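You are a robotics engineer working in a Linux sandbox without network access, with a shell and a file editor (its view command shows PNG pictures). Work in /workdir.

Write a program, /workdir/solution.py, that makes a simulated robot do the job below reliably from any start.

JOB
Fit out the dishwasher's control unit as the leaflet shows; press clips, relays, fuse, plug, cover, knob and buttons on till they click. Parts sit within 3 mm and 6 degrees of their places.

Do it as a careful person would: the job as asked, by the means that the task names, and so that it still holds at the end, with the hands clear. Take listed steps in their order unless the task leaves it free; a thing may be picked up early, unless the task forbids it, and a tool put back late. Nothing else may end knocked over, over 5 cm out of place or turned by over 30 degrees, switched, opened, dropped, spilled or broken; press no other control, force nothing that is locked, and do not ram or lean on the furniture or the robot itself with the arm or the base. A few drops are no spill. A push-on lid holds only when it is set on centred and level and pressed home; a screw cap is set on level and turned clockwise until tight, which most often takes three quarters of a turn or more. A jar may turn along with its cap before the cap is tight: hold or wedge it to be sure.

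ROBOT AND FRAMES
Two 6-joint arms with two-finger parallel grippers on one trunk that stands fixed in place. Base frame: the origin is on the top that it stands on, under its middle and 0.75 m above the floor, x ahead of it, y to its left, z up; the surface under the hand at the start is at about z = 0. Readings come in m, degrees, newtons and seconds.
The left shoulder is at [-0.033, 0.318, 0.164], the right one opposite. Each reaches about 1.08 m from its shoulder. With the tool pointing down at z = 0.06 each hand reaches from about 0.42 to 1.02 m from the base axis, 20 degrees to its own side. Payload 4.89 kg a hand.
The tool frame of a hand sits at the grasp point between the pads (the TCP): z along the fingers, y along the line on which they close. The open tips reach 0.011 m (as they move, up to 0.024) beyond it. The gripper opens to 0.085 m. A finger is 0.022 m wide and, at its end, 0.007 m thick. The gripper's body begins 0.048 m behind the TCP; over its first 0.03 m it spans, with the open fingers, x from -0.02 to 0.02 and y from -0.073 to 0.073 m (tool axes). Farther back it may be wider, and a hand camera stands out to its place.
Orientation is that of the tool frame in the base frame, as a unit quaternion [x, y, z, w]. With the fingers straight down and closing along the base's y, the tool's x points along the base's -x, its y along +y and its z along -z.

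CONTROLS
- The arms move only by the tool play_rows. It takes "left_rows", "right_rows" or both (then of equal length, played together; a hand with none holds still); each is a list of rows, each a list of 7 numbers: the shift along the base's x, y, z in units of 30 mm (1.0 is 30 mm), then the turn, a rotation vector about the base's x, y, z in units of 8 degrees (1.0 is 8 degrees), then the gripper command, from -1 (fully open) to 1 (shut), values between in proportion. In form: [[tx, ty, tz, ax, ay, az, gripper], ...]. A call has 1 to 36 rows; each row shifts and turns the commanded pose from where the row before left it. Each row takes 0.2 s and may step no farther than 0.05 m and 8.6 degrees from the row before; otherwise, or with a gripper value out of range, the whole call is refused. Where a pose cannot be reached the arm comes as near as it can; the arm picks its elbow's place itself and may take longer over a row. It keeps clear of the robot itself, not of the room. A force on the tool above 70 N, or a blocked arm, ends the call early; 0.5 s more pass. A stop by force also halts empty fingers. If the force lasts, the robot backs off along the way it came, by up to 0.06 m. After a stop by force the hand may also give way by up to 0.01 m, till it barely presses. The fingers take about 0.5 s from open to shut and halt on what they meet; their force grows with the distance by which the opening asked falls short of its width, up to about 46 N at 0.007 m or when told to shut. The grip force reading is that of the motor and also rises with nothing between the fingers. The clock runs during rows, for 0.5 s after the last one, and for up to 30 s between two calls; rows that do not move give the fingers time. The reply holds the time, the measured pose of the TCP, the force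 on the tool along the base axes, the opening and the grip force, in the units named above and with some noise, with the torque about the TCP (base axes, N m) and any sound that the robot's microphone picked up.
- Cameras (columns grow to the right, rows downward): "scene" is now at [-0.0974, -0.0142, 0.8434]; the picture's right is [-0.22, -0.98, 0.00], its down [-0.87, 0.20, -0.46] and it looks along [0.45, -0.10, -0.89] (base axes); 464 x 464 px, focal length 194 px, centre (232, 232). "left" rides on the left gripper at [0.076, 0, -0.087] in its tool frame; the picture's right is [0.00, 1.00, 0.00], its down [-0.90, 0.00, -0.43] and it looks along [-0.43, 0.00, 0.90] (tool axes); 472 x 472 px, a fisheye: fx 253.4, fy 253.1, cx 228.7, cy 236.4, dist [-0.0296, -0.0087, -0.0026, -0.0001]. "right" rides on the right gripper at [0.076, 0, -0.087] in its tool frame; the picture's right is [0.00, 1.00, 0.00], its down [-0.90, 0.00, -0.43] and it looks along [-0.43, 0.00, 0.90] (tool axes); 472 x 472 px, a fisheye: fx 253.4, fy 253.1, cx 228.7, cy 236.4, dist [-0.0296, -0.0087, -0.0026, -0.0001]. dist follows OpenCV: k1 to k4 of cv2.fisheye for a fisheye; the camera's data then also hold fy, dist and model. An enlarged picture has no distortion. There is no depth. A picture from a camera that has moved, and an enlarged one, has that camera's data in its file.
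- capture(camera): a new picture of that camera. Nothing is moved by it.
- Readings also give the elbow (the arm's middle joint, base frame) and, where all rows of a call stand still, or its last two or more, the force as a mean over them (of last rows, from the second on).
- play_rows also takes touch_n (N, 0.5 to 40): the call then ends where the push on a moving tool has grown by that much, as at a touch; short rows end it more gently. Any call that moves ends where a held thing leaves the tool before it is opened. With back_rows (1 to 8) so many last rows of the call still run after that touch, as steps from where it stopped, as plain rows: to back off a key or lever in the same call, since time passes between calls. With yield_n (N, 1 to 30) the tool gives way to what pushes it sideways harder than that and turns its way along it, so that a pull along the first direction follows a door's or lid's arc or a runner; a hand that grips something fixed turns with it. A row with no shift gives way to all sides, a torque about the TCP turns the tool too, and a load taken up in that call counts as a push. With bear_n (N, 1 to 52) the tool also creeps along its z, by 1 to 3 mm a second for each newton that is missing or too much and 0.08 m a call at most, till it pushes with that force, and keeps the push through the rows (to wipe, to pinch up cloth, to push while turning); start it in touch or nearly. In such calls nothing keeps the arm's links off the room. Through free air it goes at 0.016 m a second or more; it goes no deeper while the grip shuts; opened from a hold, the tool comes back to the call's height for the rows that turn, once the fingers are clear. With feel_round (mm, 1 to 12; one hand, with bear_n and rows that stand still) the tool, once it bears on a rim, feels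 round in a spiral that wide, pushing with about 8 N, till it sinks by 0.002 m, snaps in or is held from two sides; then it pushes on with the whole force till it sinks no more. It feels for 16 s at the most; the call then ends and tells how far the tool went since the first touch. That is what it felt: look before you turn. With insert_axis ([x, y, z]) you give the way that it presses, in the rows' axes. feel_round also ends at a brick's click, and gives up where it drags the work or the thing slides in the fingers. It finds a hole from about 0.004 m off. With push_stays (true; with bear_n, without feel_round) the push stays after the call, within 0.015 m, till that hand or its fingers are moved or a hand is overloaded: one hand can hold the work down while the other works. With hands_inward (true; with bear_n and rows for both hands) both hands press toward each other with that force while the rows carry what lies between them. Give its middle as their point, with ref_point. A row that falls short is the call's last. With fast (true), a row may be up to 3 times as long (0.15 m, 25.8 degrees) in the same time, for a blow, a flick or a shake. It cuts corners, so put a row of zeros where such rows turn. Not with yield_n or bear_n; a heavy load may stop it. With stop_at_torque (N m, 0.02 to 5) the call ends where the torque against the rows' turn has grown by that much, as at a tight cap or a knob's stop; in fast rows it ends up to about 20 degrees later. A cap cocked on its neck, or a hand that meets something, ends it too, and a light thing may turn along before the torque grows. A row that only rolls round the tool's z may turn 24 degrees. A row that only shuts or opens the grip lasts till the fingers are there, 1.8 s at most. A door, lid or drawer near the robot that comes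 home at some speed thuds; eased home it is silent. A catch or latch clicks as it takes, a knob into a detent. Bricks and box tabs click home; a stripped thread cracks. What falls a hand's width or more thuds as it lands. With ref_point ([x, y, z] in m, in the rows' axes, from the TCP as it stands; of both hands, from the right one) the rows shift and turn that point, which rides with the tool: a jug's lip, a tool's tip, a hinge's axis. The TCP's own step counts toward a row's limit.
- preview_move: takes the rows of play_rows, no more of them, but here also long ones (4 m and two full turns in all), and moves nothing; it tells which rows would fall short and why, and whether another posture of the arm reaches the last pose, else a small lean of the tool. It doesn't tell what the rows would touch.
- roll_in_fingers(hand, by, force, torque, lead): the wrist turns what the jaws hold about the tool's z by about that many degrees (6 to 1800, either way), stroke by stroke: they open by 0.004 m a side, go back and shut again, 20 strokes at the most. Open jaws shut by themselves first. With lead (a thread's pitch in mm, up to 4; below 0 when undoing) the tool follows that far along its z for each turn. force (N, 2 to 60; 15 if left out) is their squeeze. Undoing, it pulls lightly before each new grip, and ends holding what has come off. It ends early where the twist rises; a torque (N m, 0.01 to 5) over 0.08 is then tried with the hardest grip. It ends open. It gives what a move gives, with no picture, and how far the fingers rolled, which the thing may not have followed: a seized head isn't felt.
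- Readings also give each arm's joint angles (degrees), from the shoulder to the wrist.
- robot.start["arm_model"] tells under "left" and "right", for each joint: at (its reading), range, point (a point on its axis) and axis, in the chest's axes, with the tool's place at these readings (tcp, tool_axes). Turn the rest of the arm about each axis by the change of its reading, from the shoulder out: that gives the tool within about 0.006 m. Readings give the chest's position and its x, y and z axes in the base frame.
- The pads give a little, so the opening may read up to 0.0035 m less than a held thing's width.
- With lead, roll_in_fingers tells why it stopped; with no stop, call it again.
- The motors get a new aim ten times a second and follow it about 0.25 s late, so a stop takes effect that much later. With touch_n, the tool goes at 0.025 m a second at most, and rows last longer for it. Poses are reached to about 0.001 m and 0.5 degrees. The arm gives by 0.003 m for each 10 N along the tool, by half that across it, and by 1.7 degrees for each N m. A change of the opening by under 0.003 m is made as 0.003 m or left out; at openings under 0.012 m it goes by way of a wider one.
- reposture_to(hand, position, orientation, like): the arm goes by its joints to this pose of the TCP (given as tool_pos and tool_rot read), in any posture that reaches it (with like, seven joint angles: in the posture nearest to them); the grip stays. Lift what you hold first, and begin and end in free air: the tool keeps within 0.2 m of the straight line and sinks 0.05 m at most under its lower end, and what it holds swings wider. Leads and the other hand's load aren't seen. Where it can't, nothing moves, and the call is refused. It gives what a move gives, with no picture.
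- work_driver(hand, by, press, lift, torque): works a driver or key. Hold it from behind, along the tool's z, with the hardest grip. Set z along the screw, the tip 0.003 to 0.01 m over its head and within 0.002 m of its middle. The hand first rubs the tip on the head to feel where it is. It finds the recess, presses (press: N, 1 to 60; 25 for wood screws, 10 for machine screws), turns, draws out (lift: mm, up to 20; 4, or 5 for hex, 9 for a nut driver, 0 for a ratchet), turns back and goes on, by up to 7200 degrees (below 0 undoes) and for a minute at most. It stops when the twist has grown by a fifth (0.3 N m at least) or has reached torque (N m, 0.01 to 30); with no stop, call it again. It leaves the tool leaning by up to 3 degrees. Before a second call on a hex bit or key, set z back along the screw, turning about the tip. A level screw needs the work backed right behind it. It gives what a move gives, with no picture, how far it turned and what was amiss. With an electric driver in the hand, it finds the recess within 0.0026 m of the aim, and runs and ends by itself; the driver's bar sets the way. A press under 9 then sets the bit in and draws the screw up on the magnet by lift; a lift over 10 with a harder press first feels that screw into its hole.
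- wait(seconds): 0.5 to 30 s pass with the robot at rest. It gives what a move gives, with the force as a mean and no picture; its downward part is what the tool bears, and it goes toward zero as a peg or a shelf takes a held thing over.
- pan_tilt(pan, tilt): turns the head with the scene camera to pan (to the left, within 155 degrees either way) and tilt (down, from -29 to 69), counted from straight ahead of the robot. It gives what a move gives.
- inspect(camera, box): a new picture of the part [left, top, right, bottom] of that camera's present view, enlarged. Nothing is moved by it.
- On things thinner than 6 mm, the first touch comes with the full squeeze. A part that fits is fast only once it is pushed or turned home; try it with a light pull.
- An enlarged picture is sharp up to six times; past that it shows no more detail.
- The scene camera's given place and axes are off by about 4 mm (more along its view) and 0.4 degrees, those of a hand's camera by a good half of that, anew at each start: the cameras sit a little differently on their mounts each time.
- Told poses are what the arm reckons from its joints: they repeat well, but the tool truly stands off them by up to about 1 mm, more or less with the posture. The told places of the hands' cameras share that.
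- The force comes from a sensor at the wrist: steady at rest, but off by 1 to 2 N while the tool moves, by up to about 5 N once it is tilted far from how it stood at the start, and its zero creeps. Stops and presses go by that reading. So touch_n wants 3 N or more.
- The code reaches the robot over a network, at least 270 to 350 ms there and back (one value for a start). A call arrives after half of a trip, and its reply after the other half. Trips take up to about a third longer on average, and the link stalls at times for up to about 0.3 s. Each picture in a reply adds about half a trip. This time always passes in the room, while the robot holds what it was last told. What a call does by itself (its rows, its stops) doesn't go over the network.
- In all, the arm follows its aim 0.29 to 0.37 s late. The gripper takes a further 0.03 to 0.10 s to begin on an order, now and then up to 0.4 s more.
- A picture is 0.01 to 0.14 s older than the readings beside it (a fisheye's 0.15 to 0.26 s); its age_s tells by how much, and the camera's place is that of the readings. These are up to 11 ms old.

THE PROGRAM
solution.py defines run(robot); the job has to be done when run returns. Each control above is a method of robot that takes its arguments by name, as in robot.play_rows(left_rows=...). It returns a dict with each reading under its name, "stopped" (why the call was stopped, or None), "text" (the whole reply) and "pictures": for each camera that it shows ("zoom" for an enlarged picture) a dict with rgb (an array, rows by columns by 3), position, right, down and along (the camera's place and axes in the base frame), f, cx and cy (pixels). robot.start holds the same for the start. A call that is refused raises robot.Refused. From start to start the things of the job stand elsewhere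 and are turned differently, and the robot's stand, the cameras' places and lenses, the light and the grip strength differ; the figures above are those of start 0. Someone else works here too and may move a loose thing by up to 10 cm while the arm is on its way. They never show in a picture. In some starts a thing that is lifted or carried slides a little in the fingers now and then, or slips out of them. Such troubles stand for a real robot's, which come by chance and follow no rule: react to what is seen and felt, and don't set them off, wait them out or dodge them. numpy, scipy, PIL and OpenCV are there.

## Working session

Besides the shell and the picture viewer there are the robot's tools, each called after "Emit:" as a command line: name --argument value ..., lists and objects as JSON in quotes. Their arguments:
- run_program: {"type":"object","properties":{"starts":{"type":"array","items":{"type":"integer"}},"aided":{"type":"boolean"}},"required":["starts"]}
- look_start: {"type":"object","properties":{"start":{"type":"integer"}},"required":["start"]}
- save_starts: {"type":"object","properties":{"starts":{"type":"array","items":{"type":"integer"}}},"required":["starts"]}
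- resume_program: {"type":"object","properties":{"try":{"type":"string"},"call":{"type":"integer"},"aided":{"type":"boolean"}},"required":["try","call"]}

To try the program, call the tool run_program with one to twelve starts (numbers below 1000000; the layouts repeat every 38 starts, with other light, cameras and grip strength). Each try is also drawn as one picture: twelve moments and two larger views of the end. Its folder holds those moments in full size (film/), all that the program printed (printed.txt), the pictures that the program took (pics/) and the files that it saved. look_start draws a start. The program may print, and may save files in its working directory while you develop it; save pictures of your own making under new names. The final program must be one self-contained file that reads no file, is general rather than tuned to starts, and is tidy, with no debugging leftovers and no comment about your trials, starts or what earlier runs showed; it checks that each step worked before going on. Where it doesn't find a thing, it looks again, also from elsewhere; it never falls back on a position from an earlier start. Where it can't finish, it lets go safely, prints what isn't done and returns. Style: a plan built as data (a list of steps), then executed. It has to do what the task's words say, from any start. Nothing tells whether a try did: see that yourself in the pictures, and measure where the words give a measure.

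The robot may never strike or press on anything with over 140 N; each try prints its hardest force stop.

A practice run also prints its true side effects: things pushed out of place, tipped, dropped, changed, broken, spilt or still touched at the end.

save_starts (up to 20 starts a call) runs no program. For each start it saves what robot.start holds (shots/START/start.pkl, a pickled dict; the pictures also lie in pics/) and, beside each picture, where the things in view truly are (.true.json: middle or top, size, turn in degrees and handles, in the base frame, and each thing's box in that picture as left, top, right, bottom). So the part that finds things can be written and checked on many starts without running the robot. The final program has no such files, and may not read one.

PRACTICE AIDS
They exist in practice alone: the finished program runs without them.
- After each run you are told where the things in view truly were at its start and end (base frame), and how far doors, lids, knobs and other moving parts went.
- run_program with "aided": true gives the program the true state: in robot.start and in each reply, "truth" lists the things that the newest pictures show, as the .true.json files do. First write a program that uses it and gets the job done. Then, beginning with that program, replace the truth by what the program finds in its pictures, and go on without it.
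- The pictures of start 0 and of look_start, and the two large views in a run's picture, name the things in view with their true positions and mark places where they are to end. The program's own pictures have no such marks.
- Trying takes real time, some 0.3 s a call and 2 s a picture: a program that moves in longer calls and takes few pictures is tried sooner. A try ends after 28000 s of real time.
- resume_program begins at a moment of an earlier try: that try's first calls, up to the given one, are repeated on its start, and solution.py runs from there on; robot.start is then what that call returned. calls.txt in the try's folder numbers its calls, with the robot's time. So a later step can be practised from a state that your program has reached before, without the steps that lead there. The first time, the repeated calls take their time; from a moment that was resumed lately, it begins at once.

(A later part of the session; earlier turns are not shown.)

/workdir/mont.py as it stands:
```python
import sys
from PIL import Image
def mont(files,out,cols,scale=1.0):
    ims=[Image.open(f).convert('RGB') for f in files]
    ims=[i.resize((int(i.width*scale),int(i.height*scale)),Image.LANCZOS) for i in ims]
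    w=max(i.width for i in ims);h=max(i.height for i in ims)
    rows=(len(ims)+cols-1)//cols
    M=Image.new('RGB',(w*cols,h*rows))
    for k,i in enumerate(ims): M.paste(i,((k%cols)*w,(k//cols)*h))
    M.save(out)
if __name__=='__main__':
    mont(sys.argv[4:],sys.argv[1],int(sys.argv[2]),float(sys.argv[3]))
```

View /workdir/v/a.png

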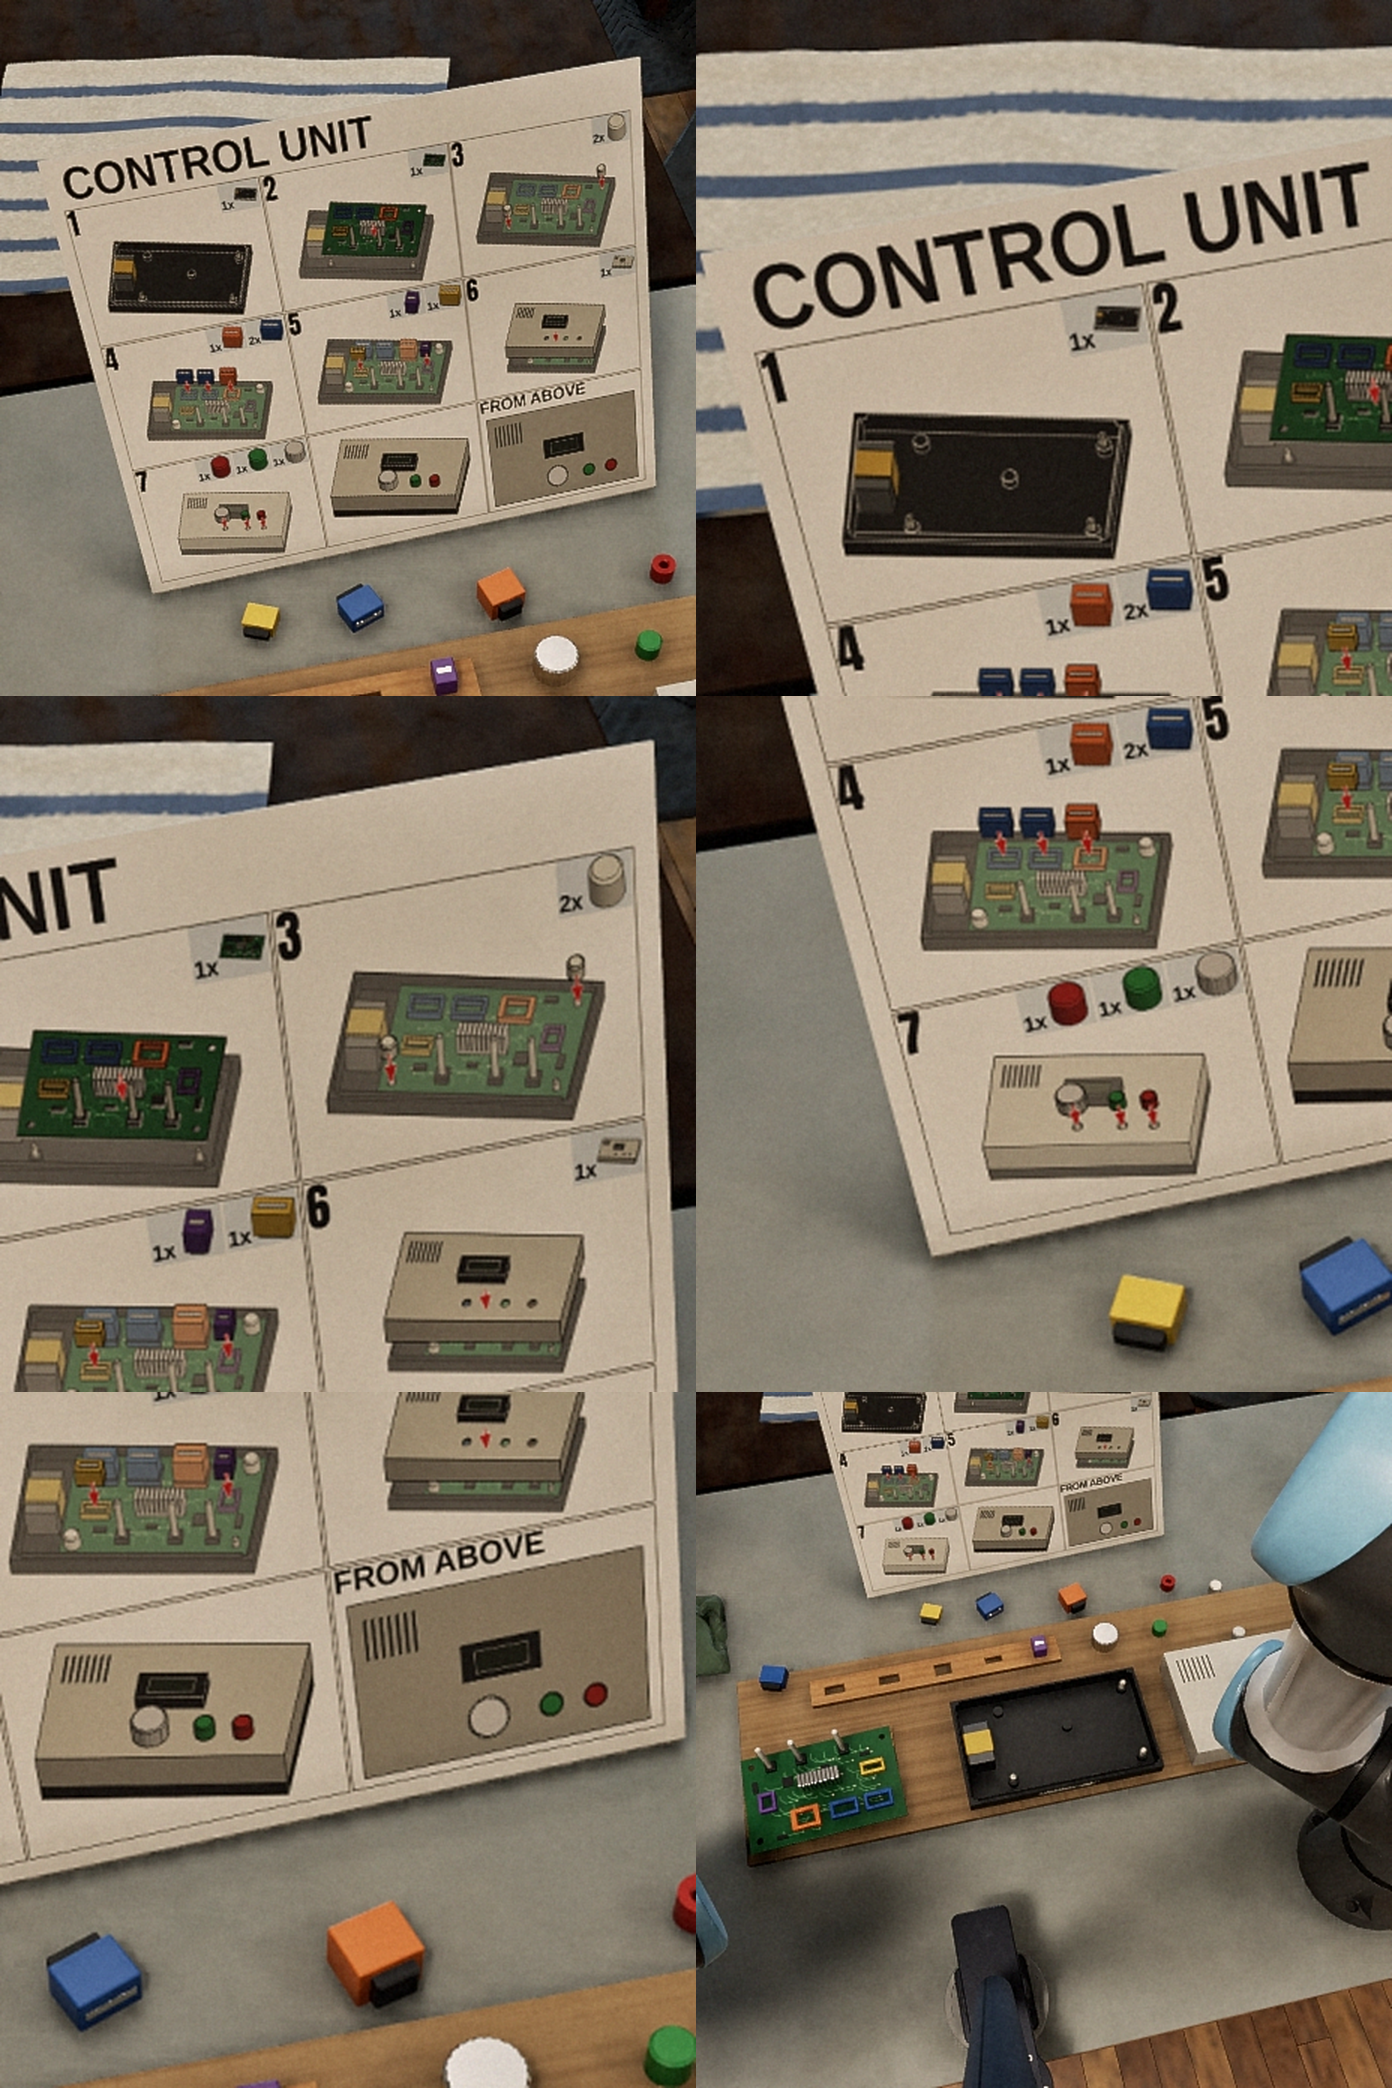

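```bash
cd /workdir
cat > solution.py <<'E'
import numpy as np, time, os, sys
from scipy.spatial.transform import Rotation as Rot
DOWN=np.array([[-1,0,0],[0,1,0],[0,0,-1.]])
def Rz(d): return Rot.from_euler('z',d,degrees=True).as_matrix()
def Ry(d): return Rot.from_euler('y',d,degrees=True).as_matrix()
def Rx(d): return Rot.from_euler('x',d,degrees=True).as_matrix()
class B:
    def __init__(s,robot): s.r=robot; s.last=robot.start; s.g={'left':-1,'right':-1}
    def pose(s,h): return np.array(s.last[h+'_tool_pos']),Rot.from_quat(s.last[h+'_tool_rot']).as_matrix()
    def go(s,h,p,R):
        p0,R0=s.pose(h); d=np.array(p)-p0; w=Rot.from_matrix(R@R0.T).as_rotvec(degrees=True)
        n=int(max(1,np.ceil(np.linalg.norm(d)/0.04),np.ceil(np.linalg.norm(w)/8)))
        s.last=s.r.play_rows(**{h+'_rows':[[*(d/n/0.03),*(w/n/8),s.g[h]]]*n+[[0]*6+[s.g[h]]]*2})
        p1,R1=s.pose(h)
        print('go',h,np.round(p,4),'err',np.round((p1-p)*1000,1),np.round(Rot.from_matrix(R1@R.T).as_rotvec(degrees=True),2),s.last['stopped'],s.last[h+'_joint angles'],s.last['clock'])
def proj(c,P):
    d=np.array(P)-c['position']; x,y,z=d@c['right'],d@c['down'],d@c['along']
    r=np.hypot(x,y); th=np.arctan2(r,z); k=c['dist']; td=th*(1+k[0]*th**2+k[1]*th**4+k[2]*th**6+k[3]*th**8)
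    return np.array([c['cx']+c['f']*td*x/r,c['cy']+c['fy']*td*y/r])
def run(robot):
    print(os.getcwd(), sys.version, os.listdir('.'))
    b=B(robot)
    b.go('right',[0.40,-0.62,0.36],DOWN)
    def look(h,P,cam,R,sizes):
        p=np.array(cam)-R@np.array([0.076,0,-0.087])
        b.go(h,p,R)
        r=robot.capture(camera=h); c=r['pictures'][h]
        for Q,sz in sizes:
            u=proj(c,np.array(P)+Q)
            box=[int(max(0,u[0]-sz)),int(max(0,u[1]-sz)),int(min(472,u[0]+sz)),int(min(472,u[1]+sz))]
            r=robot.inspect(camera=h,box=box)
            print(box,r['text'],{k:(v if k!='rgb' else v.shape) for k,v in r['pictures']['zoom'].items()})
    Z=np.zeros(3)
    look('left',[0.263,0.145,0.02],[0.263,0.145,0.25],DOWN,[(Z,105),((0.025,0.04,0),50),((0.025,-0.04,0),50),((-0.025,0.04,0),50),((-0.025,-0.04,0),50)])
    look('left',[0.263,0.145,0.02],[0.16,0.145,0.17],Ry(-10)@DOWN,[(Z,125),((0,0.04,0),60),((0,-0.04,0),60)])
    look('left',[0.268,-0.12,0.02],[0.268,-0.12,0.27],DOWN,[(Z,120),((0,0.055,0),70),((0,-0.055,0),70)])
    look('left',[0.268,-0.12,0.02],[0.16,-0.12,0.19],Ry(-10)@DOWN,[(Z,140),((0,0.055,0),80),((0,-0.055,0),80)])
    look('left',[0.45,-0.1,0.01],[0.38,-0.1,0.19],DOWN,[(Z,140),((0.019,0.018,0),35),((0.002,-0.088,0),35),((0.021,0.092,0),35),((-0.065,-0.028,0.01),35),((-0.065,-0.11,0.01),35),((-0.065,0.05,0.01),60)])
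    b.go('left',[0.40,0.3,0.3],DOWN)
    look('right',[0.268,-0.375,0.05],[0.268,-0.375,0.30],DOWN,[(Z,120),((0,0.055,0),70),((0,-0.055,0),70)])
    look('right',[0.42,-0.33,0.01],[0.35,-0.33,0.18],DOWN,[(Z,140),((0.032,0.018,0),35),((0.014,-0.04,0),35),((-0.035,0.05,0),35)])
E
```

```text
(no output)
```

Emit:
run_program --starts '[0]'

```text
start 0: the program ran to its end; ended at 40 s after 44 calls; force stops 0; side effects: none; picture: runs/004_start0/film.png
truly, at the start (base frame, m): control housing middle [0.268, -0.12, 0.028], turned -90.0 degrees; circuit card middle [0.263, 0.145, 0.044], turned 93.0 degrees; white clip middle [0.356, -0.372, 0.016], turned 59.0 degrees; white clip middle [0.434, -0.37, 0.007], turned -37.0 degrees; blue relay middle [0.413, 0.189, 0.018], turned 73.0 degrees; blue relay middle [0.469, -0.082, 0.009], turned -68.0 degrees; orange relay middle [0.452, -0.188, 0.011], turned 105.0 degrees; fuse middle [0.471, -0.008, 0.007], turned 65.0 degrees; coding plug middle [0.385, -0.128, 0.023], turned -90.0 degrees; control cover middle [0.268, -0.375, 0.036], turned -90.0 degrees; program knob middle [0.385, -0.21, 0.019], turned -90.0 degrees; green button middle [0.385, -0.28, 0.017], turned -90.0 degrees; red button middle [0.452, -0.312, 0.008], turned -47.0 degrees; teal napkin middle [0.42, -0.605, 0.019], its own corners [[0.491, -0.613, 0.002], [0.465, -0.687, 0.001], [0.424, -0.636, 0.049], [0.442, -0.522, 0.001]], 26% lying open; control unit leaflet middle [0.62, -0.128, 0.133], turned -88.0 degrees; control unit parts board middle [0.31, -0.13, 0.009], turned -90.0 degrees
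truly, at the end (base frame, m): control housing middle [0.268, -0.12, 0.028], turned -90.0 degrees; circuit card middle [0.263, 0.145, 0.044], turned 93.0 degrees; white clip middle [0.356, -0.372, 0.016], turned 59.0 degrees; white clip middle [0.434, -0.37, 0.007], turned -37.0 degrees; blue relay middle [0.413, 0.189, 0.018], turned 73.0 degrees; blue relay middle [0.469, -0.082, 0.009], turned -68.0 degrees; orange relay middle [0.452, -0.188, 0.011], turned 105.0 degrees; fuse middle [0.471, -0.008, 0.007], turned 65.0 degrees; coding plug middle [0.385, -0.128, 0.023], turned -90.0 degrees; control cover middle [0.268, -0.375, 0.036], turned -90.0 degrees; program knob middle [0.385, -0.21, 0.019], turned -90.0 degrees; green button middle [0.385, -0.28, 0.017], turned -90.0 degrees; red button middle [0.452, -0.312, 0.008], turned -47.0 degrees; control unit parts board middle [0.31, -0.13, 0.009], turned -90.0 degrees; control unit leaflet middle [0.62, -0.128, 0.133], turned -88.0 degrees; teal napkin middle [0.42, -0.605, 0.019], its own corners [[0.491, -0.613, 0.002], [0.465, -0.687, 0.001], [0.424, -0.636, 0.049], [0.442, -0.522, 0.001]], 26% lying open
-33.1, 0.0, 132.7, 99.6, 90.0, -18.8] 33.6
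[109, 6, 349, 246] 1.08 times; it has an f, cx and cy of its own {'position': array([ 0.2668, -0.3755,  0.2984]), 'right': array([1.9e-03, 1.0e+00, 1.0e-04]), 'down': array([ 0.9036, -0.0018,  0.4284]), 'along': array([ 4.284e-01, -7.000e-04, -9.036e-01]), 'f': 272.6, 'cx': 234.9, 'cy': 457.2, 'age_s': 0.248, 'rgb': (472, 472, 3)}
[215, 58, 355, 198] 2.18 times; it has an f, cx and cy of its own {'position': array([ 0.2668, -0.3755,  0.2984]), 'right': array([1.8e-03, 1.0e+00, 1.0e-04]), 'down': array([ 0.9036, -0.0017,  0.4284]), 'along': array([ 4.284e-01, -7.000e-04, -9.036e-01]), 'f': 552.0, 'cx': 57.4, 'cy': 556.4, 'age_s': 0.22, 'rgb': (472, 472, 3)}
[102, 58, 242, 198] 2.18 times; it has an f, cx and cy of its own {'position': array([ 0.2668, -0.3755,  0.2984]), 'right': array([1.8e-03, 1.0e+00, 1.0e-04]), 'down': array([ 0.9036, -0.0017,  0.4284]), 'along': array([ 4.284e-01, -7.000e-04, -9.036e-01]), 'f': 551.3, 'cx': 415.2, 'cy': 556.4, 'age_s': 0.235, 'rgb': (472, 472, 3)}
go right [ 0.426 -0.33   0.093] err [ 0.   0.  -0.4] [0. 0. 0.] None [-7.0, -6.5, 0.0, 136.4, 129.9, 90.0, -7.0] 37.7
[89, 85, 369, 365] 1.24 times; it has an f, cx and cy of its own {'position': array([ 0.3487, -0.3303,  0.1786]), 'right': array([1.3e-03, 1.0e+00, 1.0e-04]), 'down': array([ 0.9035, -0.0013,  0.4285]), 'along': array([ 4.285e-01, -5.000e-04, -9.035e-01]), 'f': 314.5, 'cx': 235.1, 'cy': 261.1, 'age_s': 0.244, 'rgb': (472, 472, 3)}
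[217, 228, 287, 298] 6.47 times; it has an f, cx and cy of its own {'position': array([ 0.3487, -0.3303,  0.1786]), 'right': array([1.3e-03, 1.0e+00, 1.0e-04]), 'down': array([ 0.9036, -0.0013,  0.4284]), 'along': array([ 4.284e-01, -5.000e-04, -9.036e-01]), 'f': 1640.6, 'cx': 77.7, 'cy': 55.5, 'age_s': 0.249, 'rgb': (472, 472, 3)}
[141, 207, 211, 277] 6.30 times; it has an f, cx and cy of its own {'position': array([ 0.3487, -0.3303,  0.1786]), 'right': array([1.3e-03, 1.0e+00, 1.0e-04]), 'down': array([ 0.9036, -0.0013,  0.4284]), 'along': array([ 4.284e-01, -5.000e-04, -9.036e-01]), 'f': 1596.4, 'cx': 583.7, 'cy': 198.1, 'age_s': 0.231, 'rgb': (472, 472, 3)}
[265, 144, 335, 214] 5.64 times; it has an f, cx and cy of its own {'position': array([ 0.3487, -0.3303,  0.1786]), 'right': array([1.3e-03, 1.0e+00, 1.0e-04]), 'down': array([ 0.9036, -0.0013,  0.4284]), 'along': array([ 4.284e-01, -5.000e-04, -9.036e-01]), 'f': 1429.6, 'cx': -207.4, 'cy': 595.1, 'age_s': 0.246, 'rgb': (472, 472, 3)}
```

```bash
cd /workdir; grep -v '^\[' runs/004_start0/printed.txt; ls runs/004_start0/pics | grep png | tr '\n' ' '; P=runs/004_start0/pics; python3 mont.py v/a.png 3 1.2 $P/00[3-8]_*.png $P/01[1-3]_*.png
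```

```text
/workdir/runs/004_start0 3.13.15 (main, Aug  5 2026, 12:25:43) [GCC 15.3.0] ['.link', 'solution.py', 'printed.txt', 'pics']
go right [ 0.4  -0.62  0.36] err [ 0.  -0.3  0.1] [0. 0. 0.] None [-50.4, -16.3, 0.0, 101.9, 85.5, 90.0, -50.4] 2.0
go left [0.339 0.145 0.163] err [-0.3  0.3  0.1] [0. 0. 0.] None [24.5, -11.2, 0.0, 127.9, 116.6, 90.0, 24.6] 5.0
go left [0.25   0.145  0.0975] err [-0.2 -0.2 -0.5] [-0.12  0.02  0.1 ] None [36.2, -16.2, 0.0, 146.0, 137.9, 95.8, 35.9] 9.9
go left [ 0.344 -0.12   0.183] err [ 0.3 -0.7  0.4] [0.11 0.   0.11] None [49.6, 18.0, 0.0, 93.4, 111.3, 90.0, 49.7] 14.7
go left [ 0.25   -0.12    0.1175] err [0.1 0.8 0.3] [ 0.12  0.24 -0.1 ] None [60.7, 16.6, 0.0, 108.1, 129.5, 98.6, 60.3] 18.6
go left [ 0.456 -0.1    0.103] err [ 0.2  0.1 -0.2] [-0.11 -0.11 -0.11] None [40.8, 27.9, 0.0, 91.9, 120.0, 89.9, 40.7] 23.1
go left [0.4 0.3 0.3] err [-0.8 -0.5 -0.6] [-0.23 -0.11 -0.11] None [-2.5, -21.8, 0.0, 114.3, 92.6, 89.8, -2.6] 30.6
go right [ 0.344 -0.375  0.213] err [-0.1 -0.1 -0.4] [0. 0. 0.] None [-18.8, -33.1, 0.0, 132.7, 99.6, 90.0, -18.8] 33.6
go right [ 0.426 -0.33   0.093] err [ 0.   0.  -0.4] [0. 0. 0.] None [-7.0, -6.5, 0.0, 136.4, 129.9, 90.0, -7.0] 37.7
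000_left.png 000_right.png 000_scene.png 004_left.png 005_zoom.png 006_zoom.png 007_zoom.png 008_zoom.png 009_zoom.png 011_left.png 013_zoom.png 014_zoom.png 015_zoom.png 017_left.png 018_zoom.png 020_zoom.png 021_zoom.png 023_left.png 024_zoom.png 025_zoom.png 026_zoom.png 029_left.png 030_zoom.png 031_zoom.png 032_zoom.png 033_zoom.png 034_zoom.png 035_zoom.png 036_zoom.png 040_right.png 041_zoom.png 042_zoom.png 043_zoom.png 046_right.png 047_zoom.png 048_zoom.png 049_zoom.png 050_zoom.png 
```

View /workdir/v/a.png

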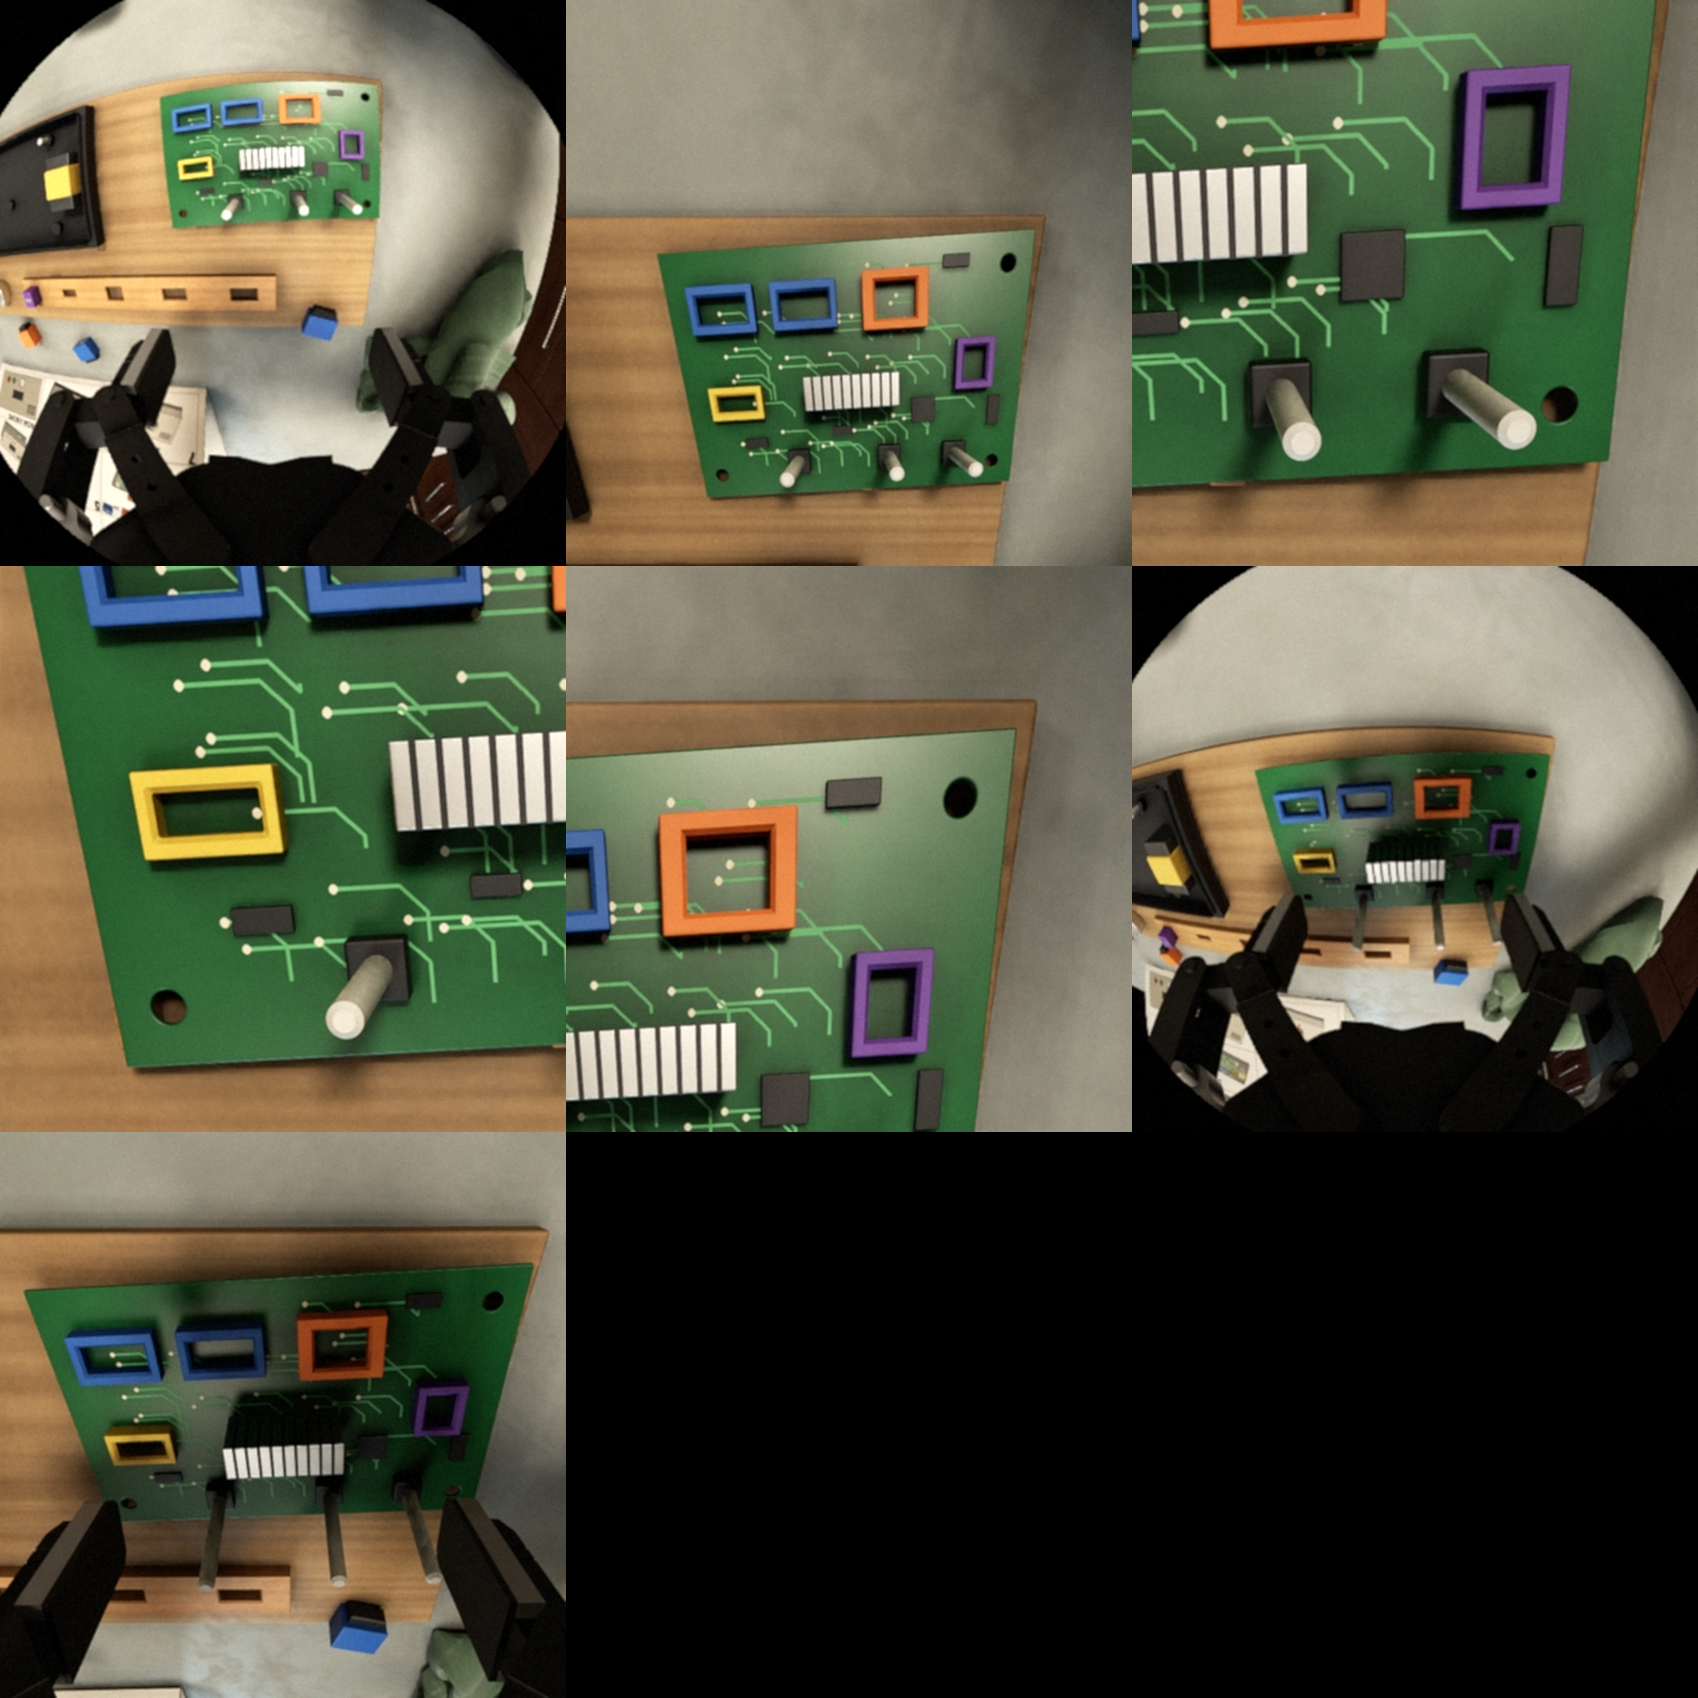

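```bash
cd /workdir; P=runs/004_start0/pics; python3 mont.py v/a.png 3 1.1 $P/018_*.png $P/02[0-6]_zoom.png $P/04[1-3]_zoom.png;  python3 mont.py v/b.png 4 0.9 $P/03[0-6]_zoom.png $P/04[7-9]_zoom.png $P/050_zoom.png
```

```text
(no output)
```

View /workdir/v/a.png

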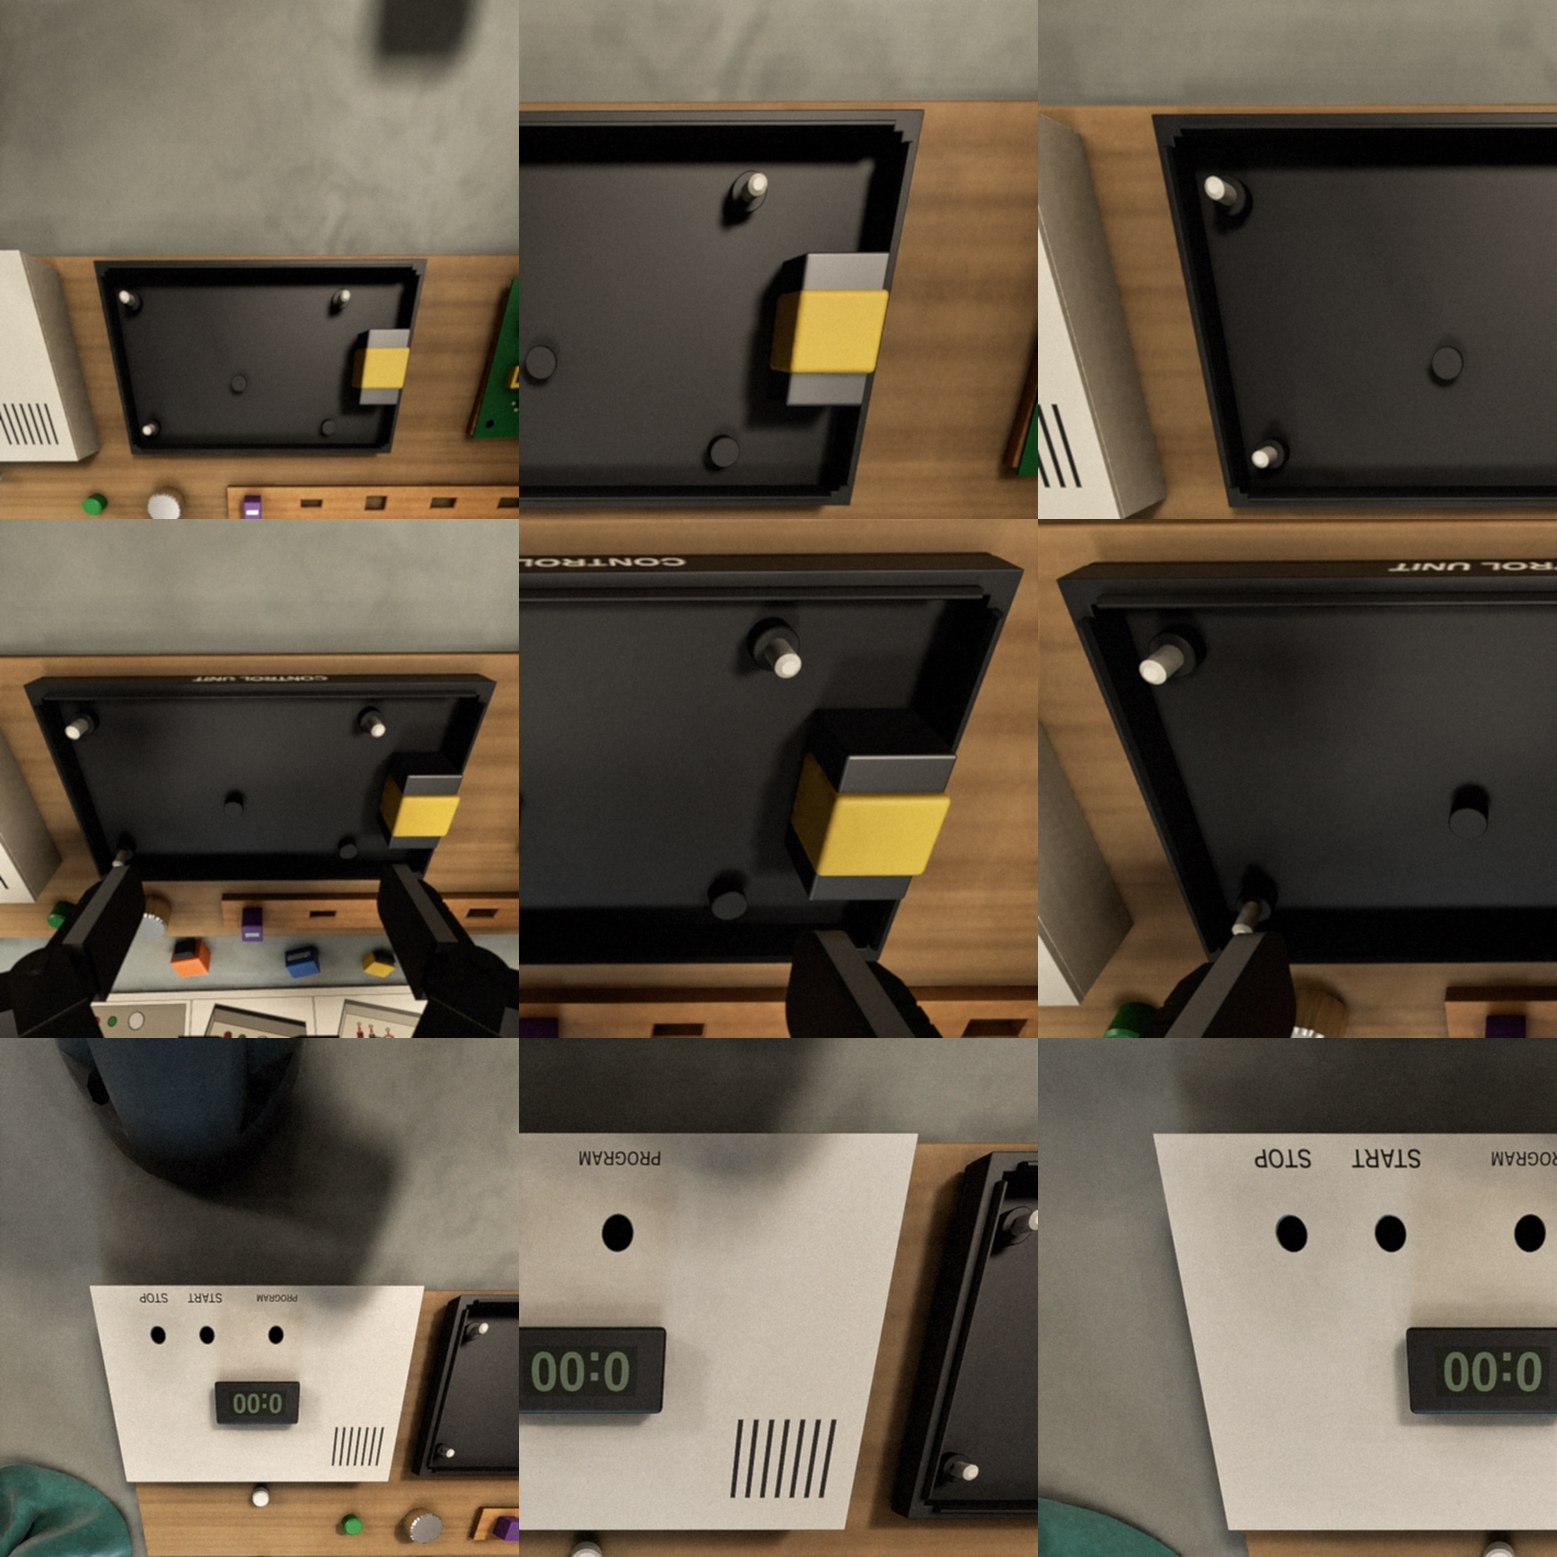

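View /workdir/v/b.png

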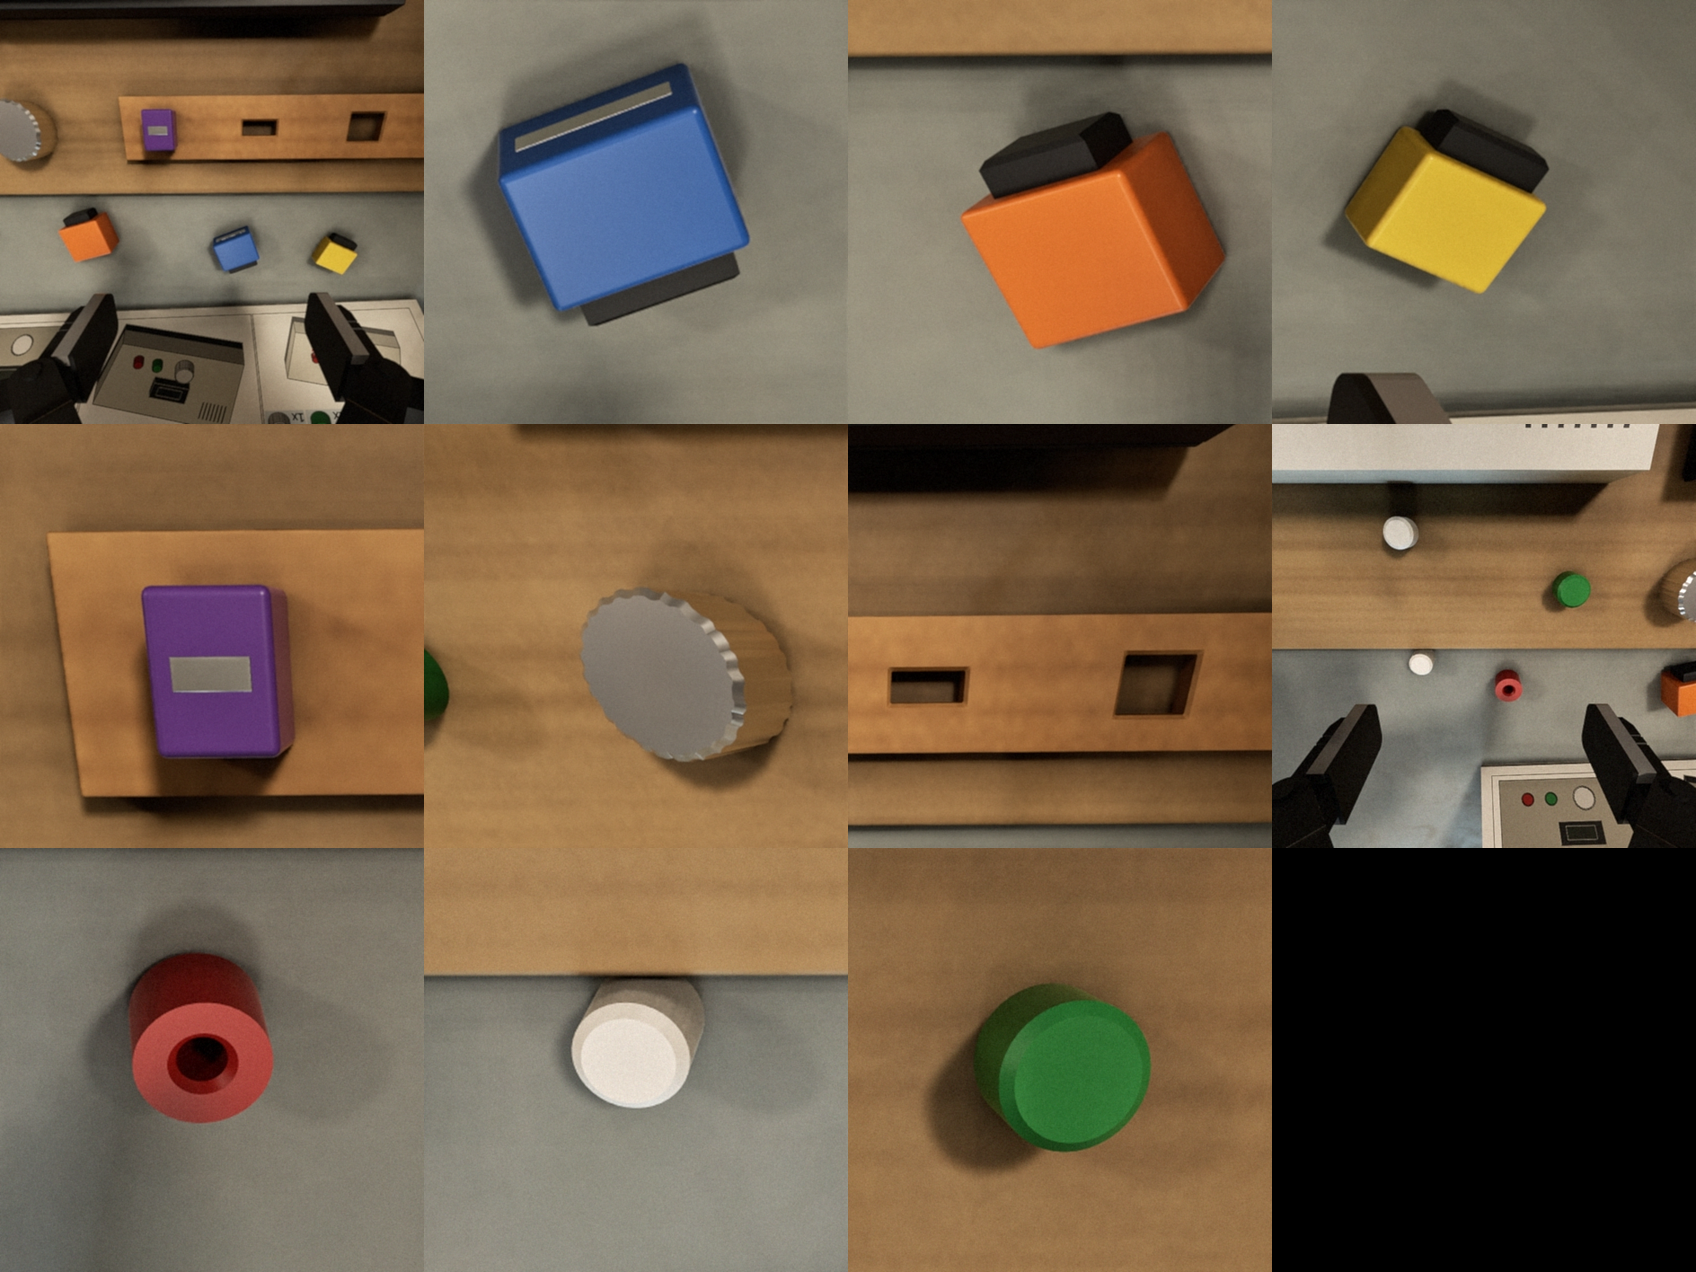

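```bash
cd /workdir; python3 - <<'E'
from PIL import Image
M=Image.new('RGB',(5*354,8*200))
for s in range(38):
    im=Image.open(f'shots/{s}/pics/000_left.png').crop((0,0,472,266)).resize((354,200),Image.LANCZOS)
    M.paste(im,((s%5)*354,(s//5)*200))
M.save('v/a.png')
E
```

```text
(no output)
```

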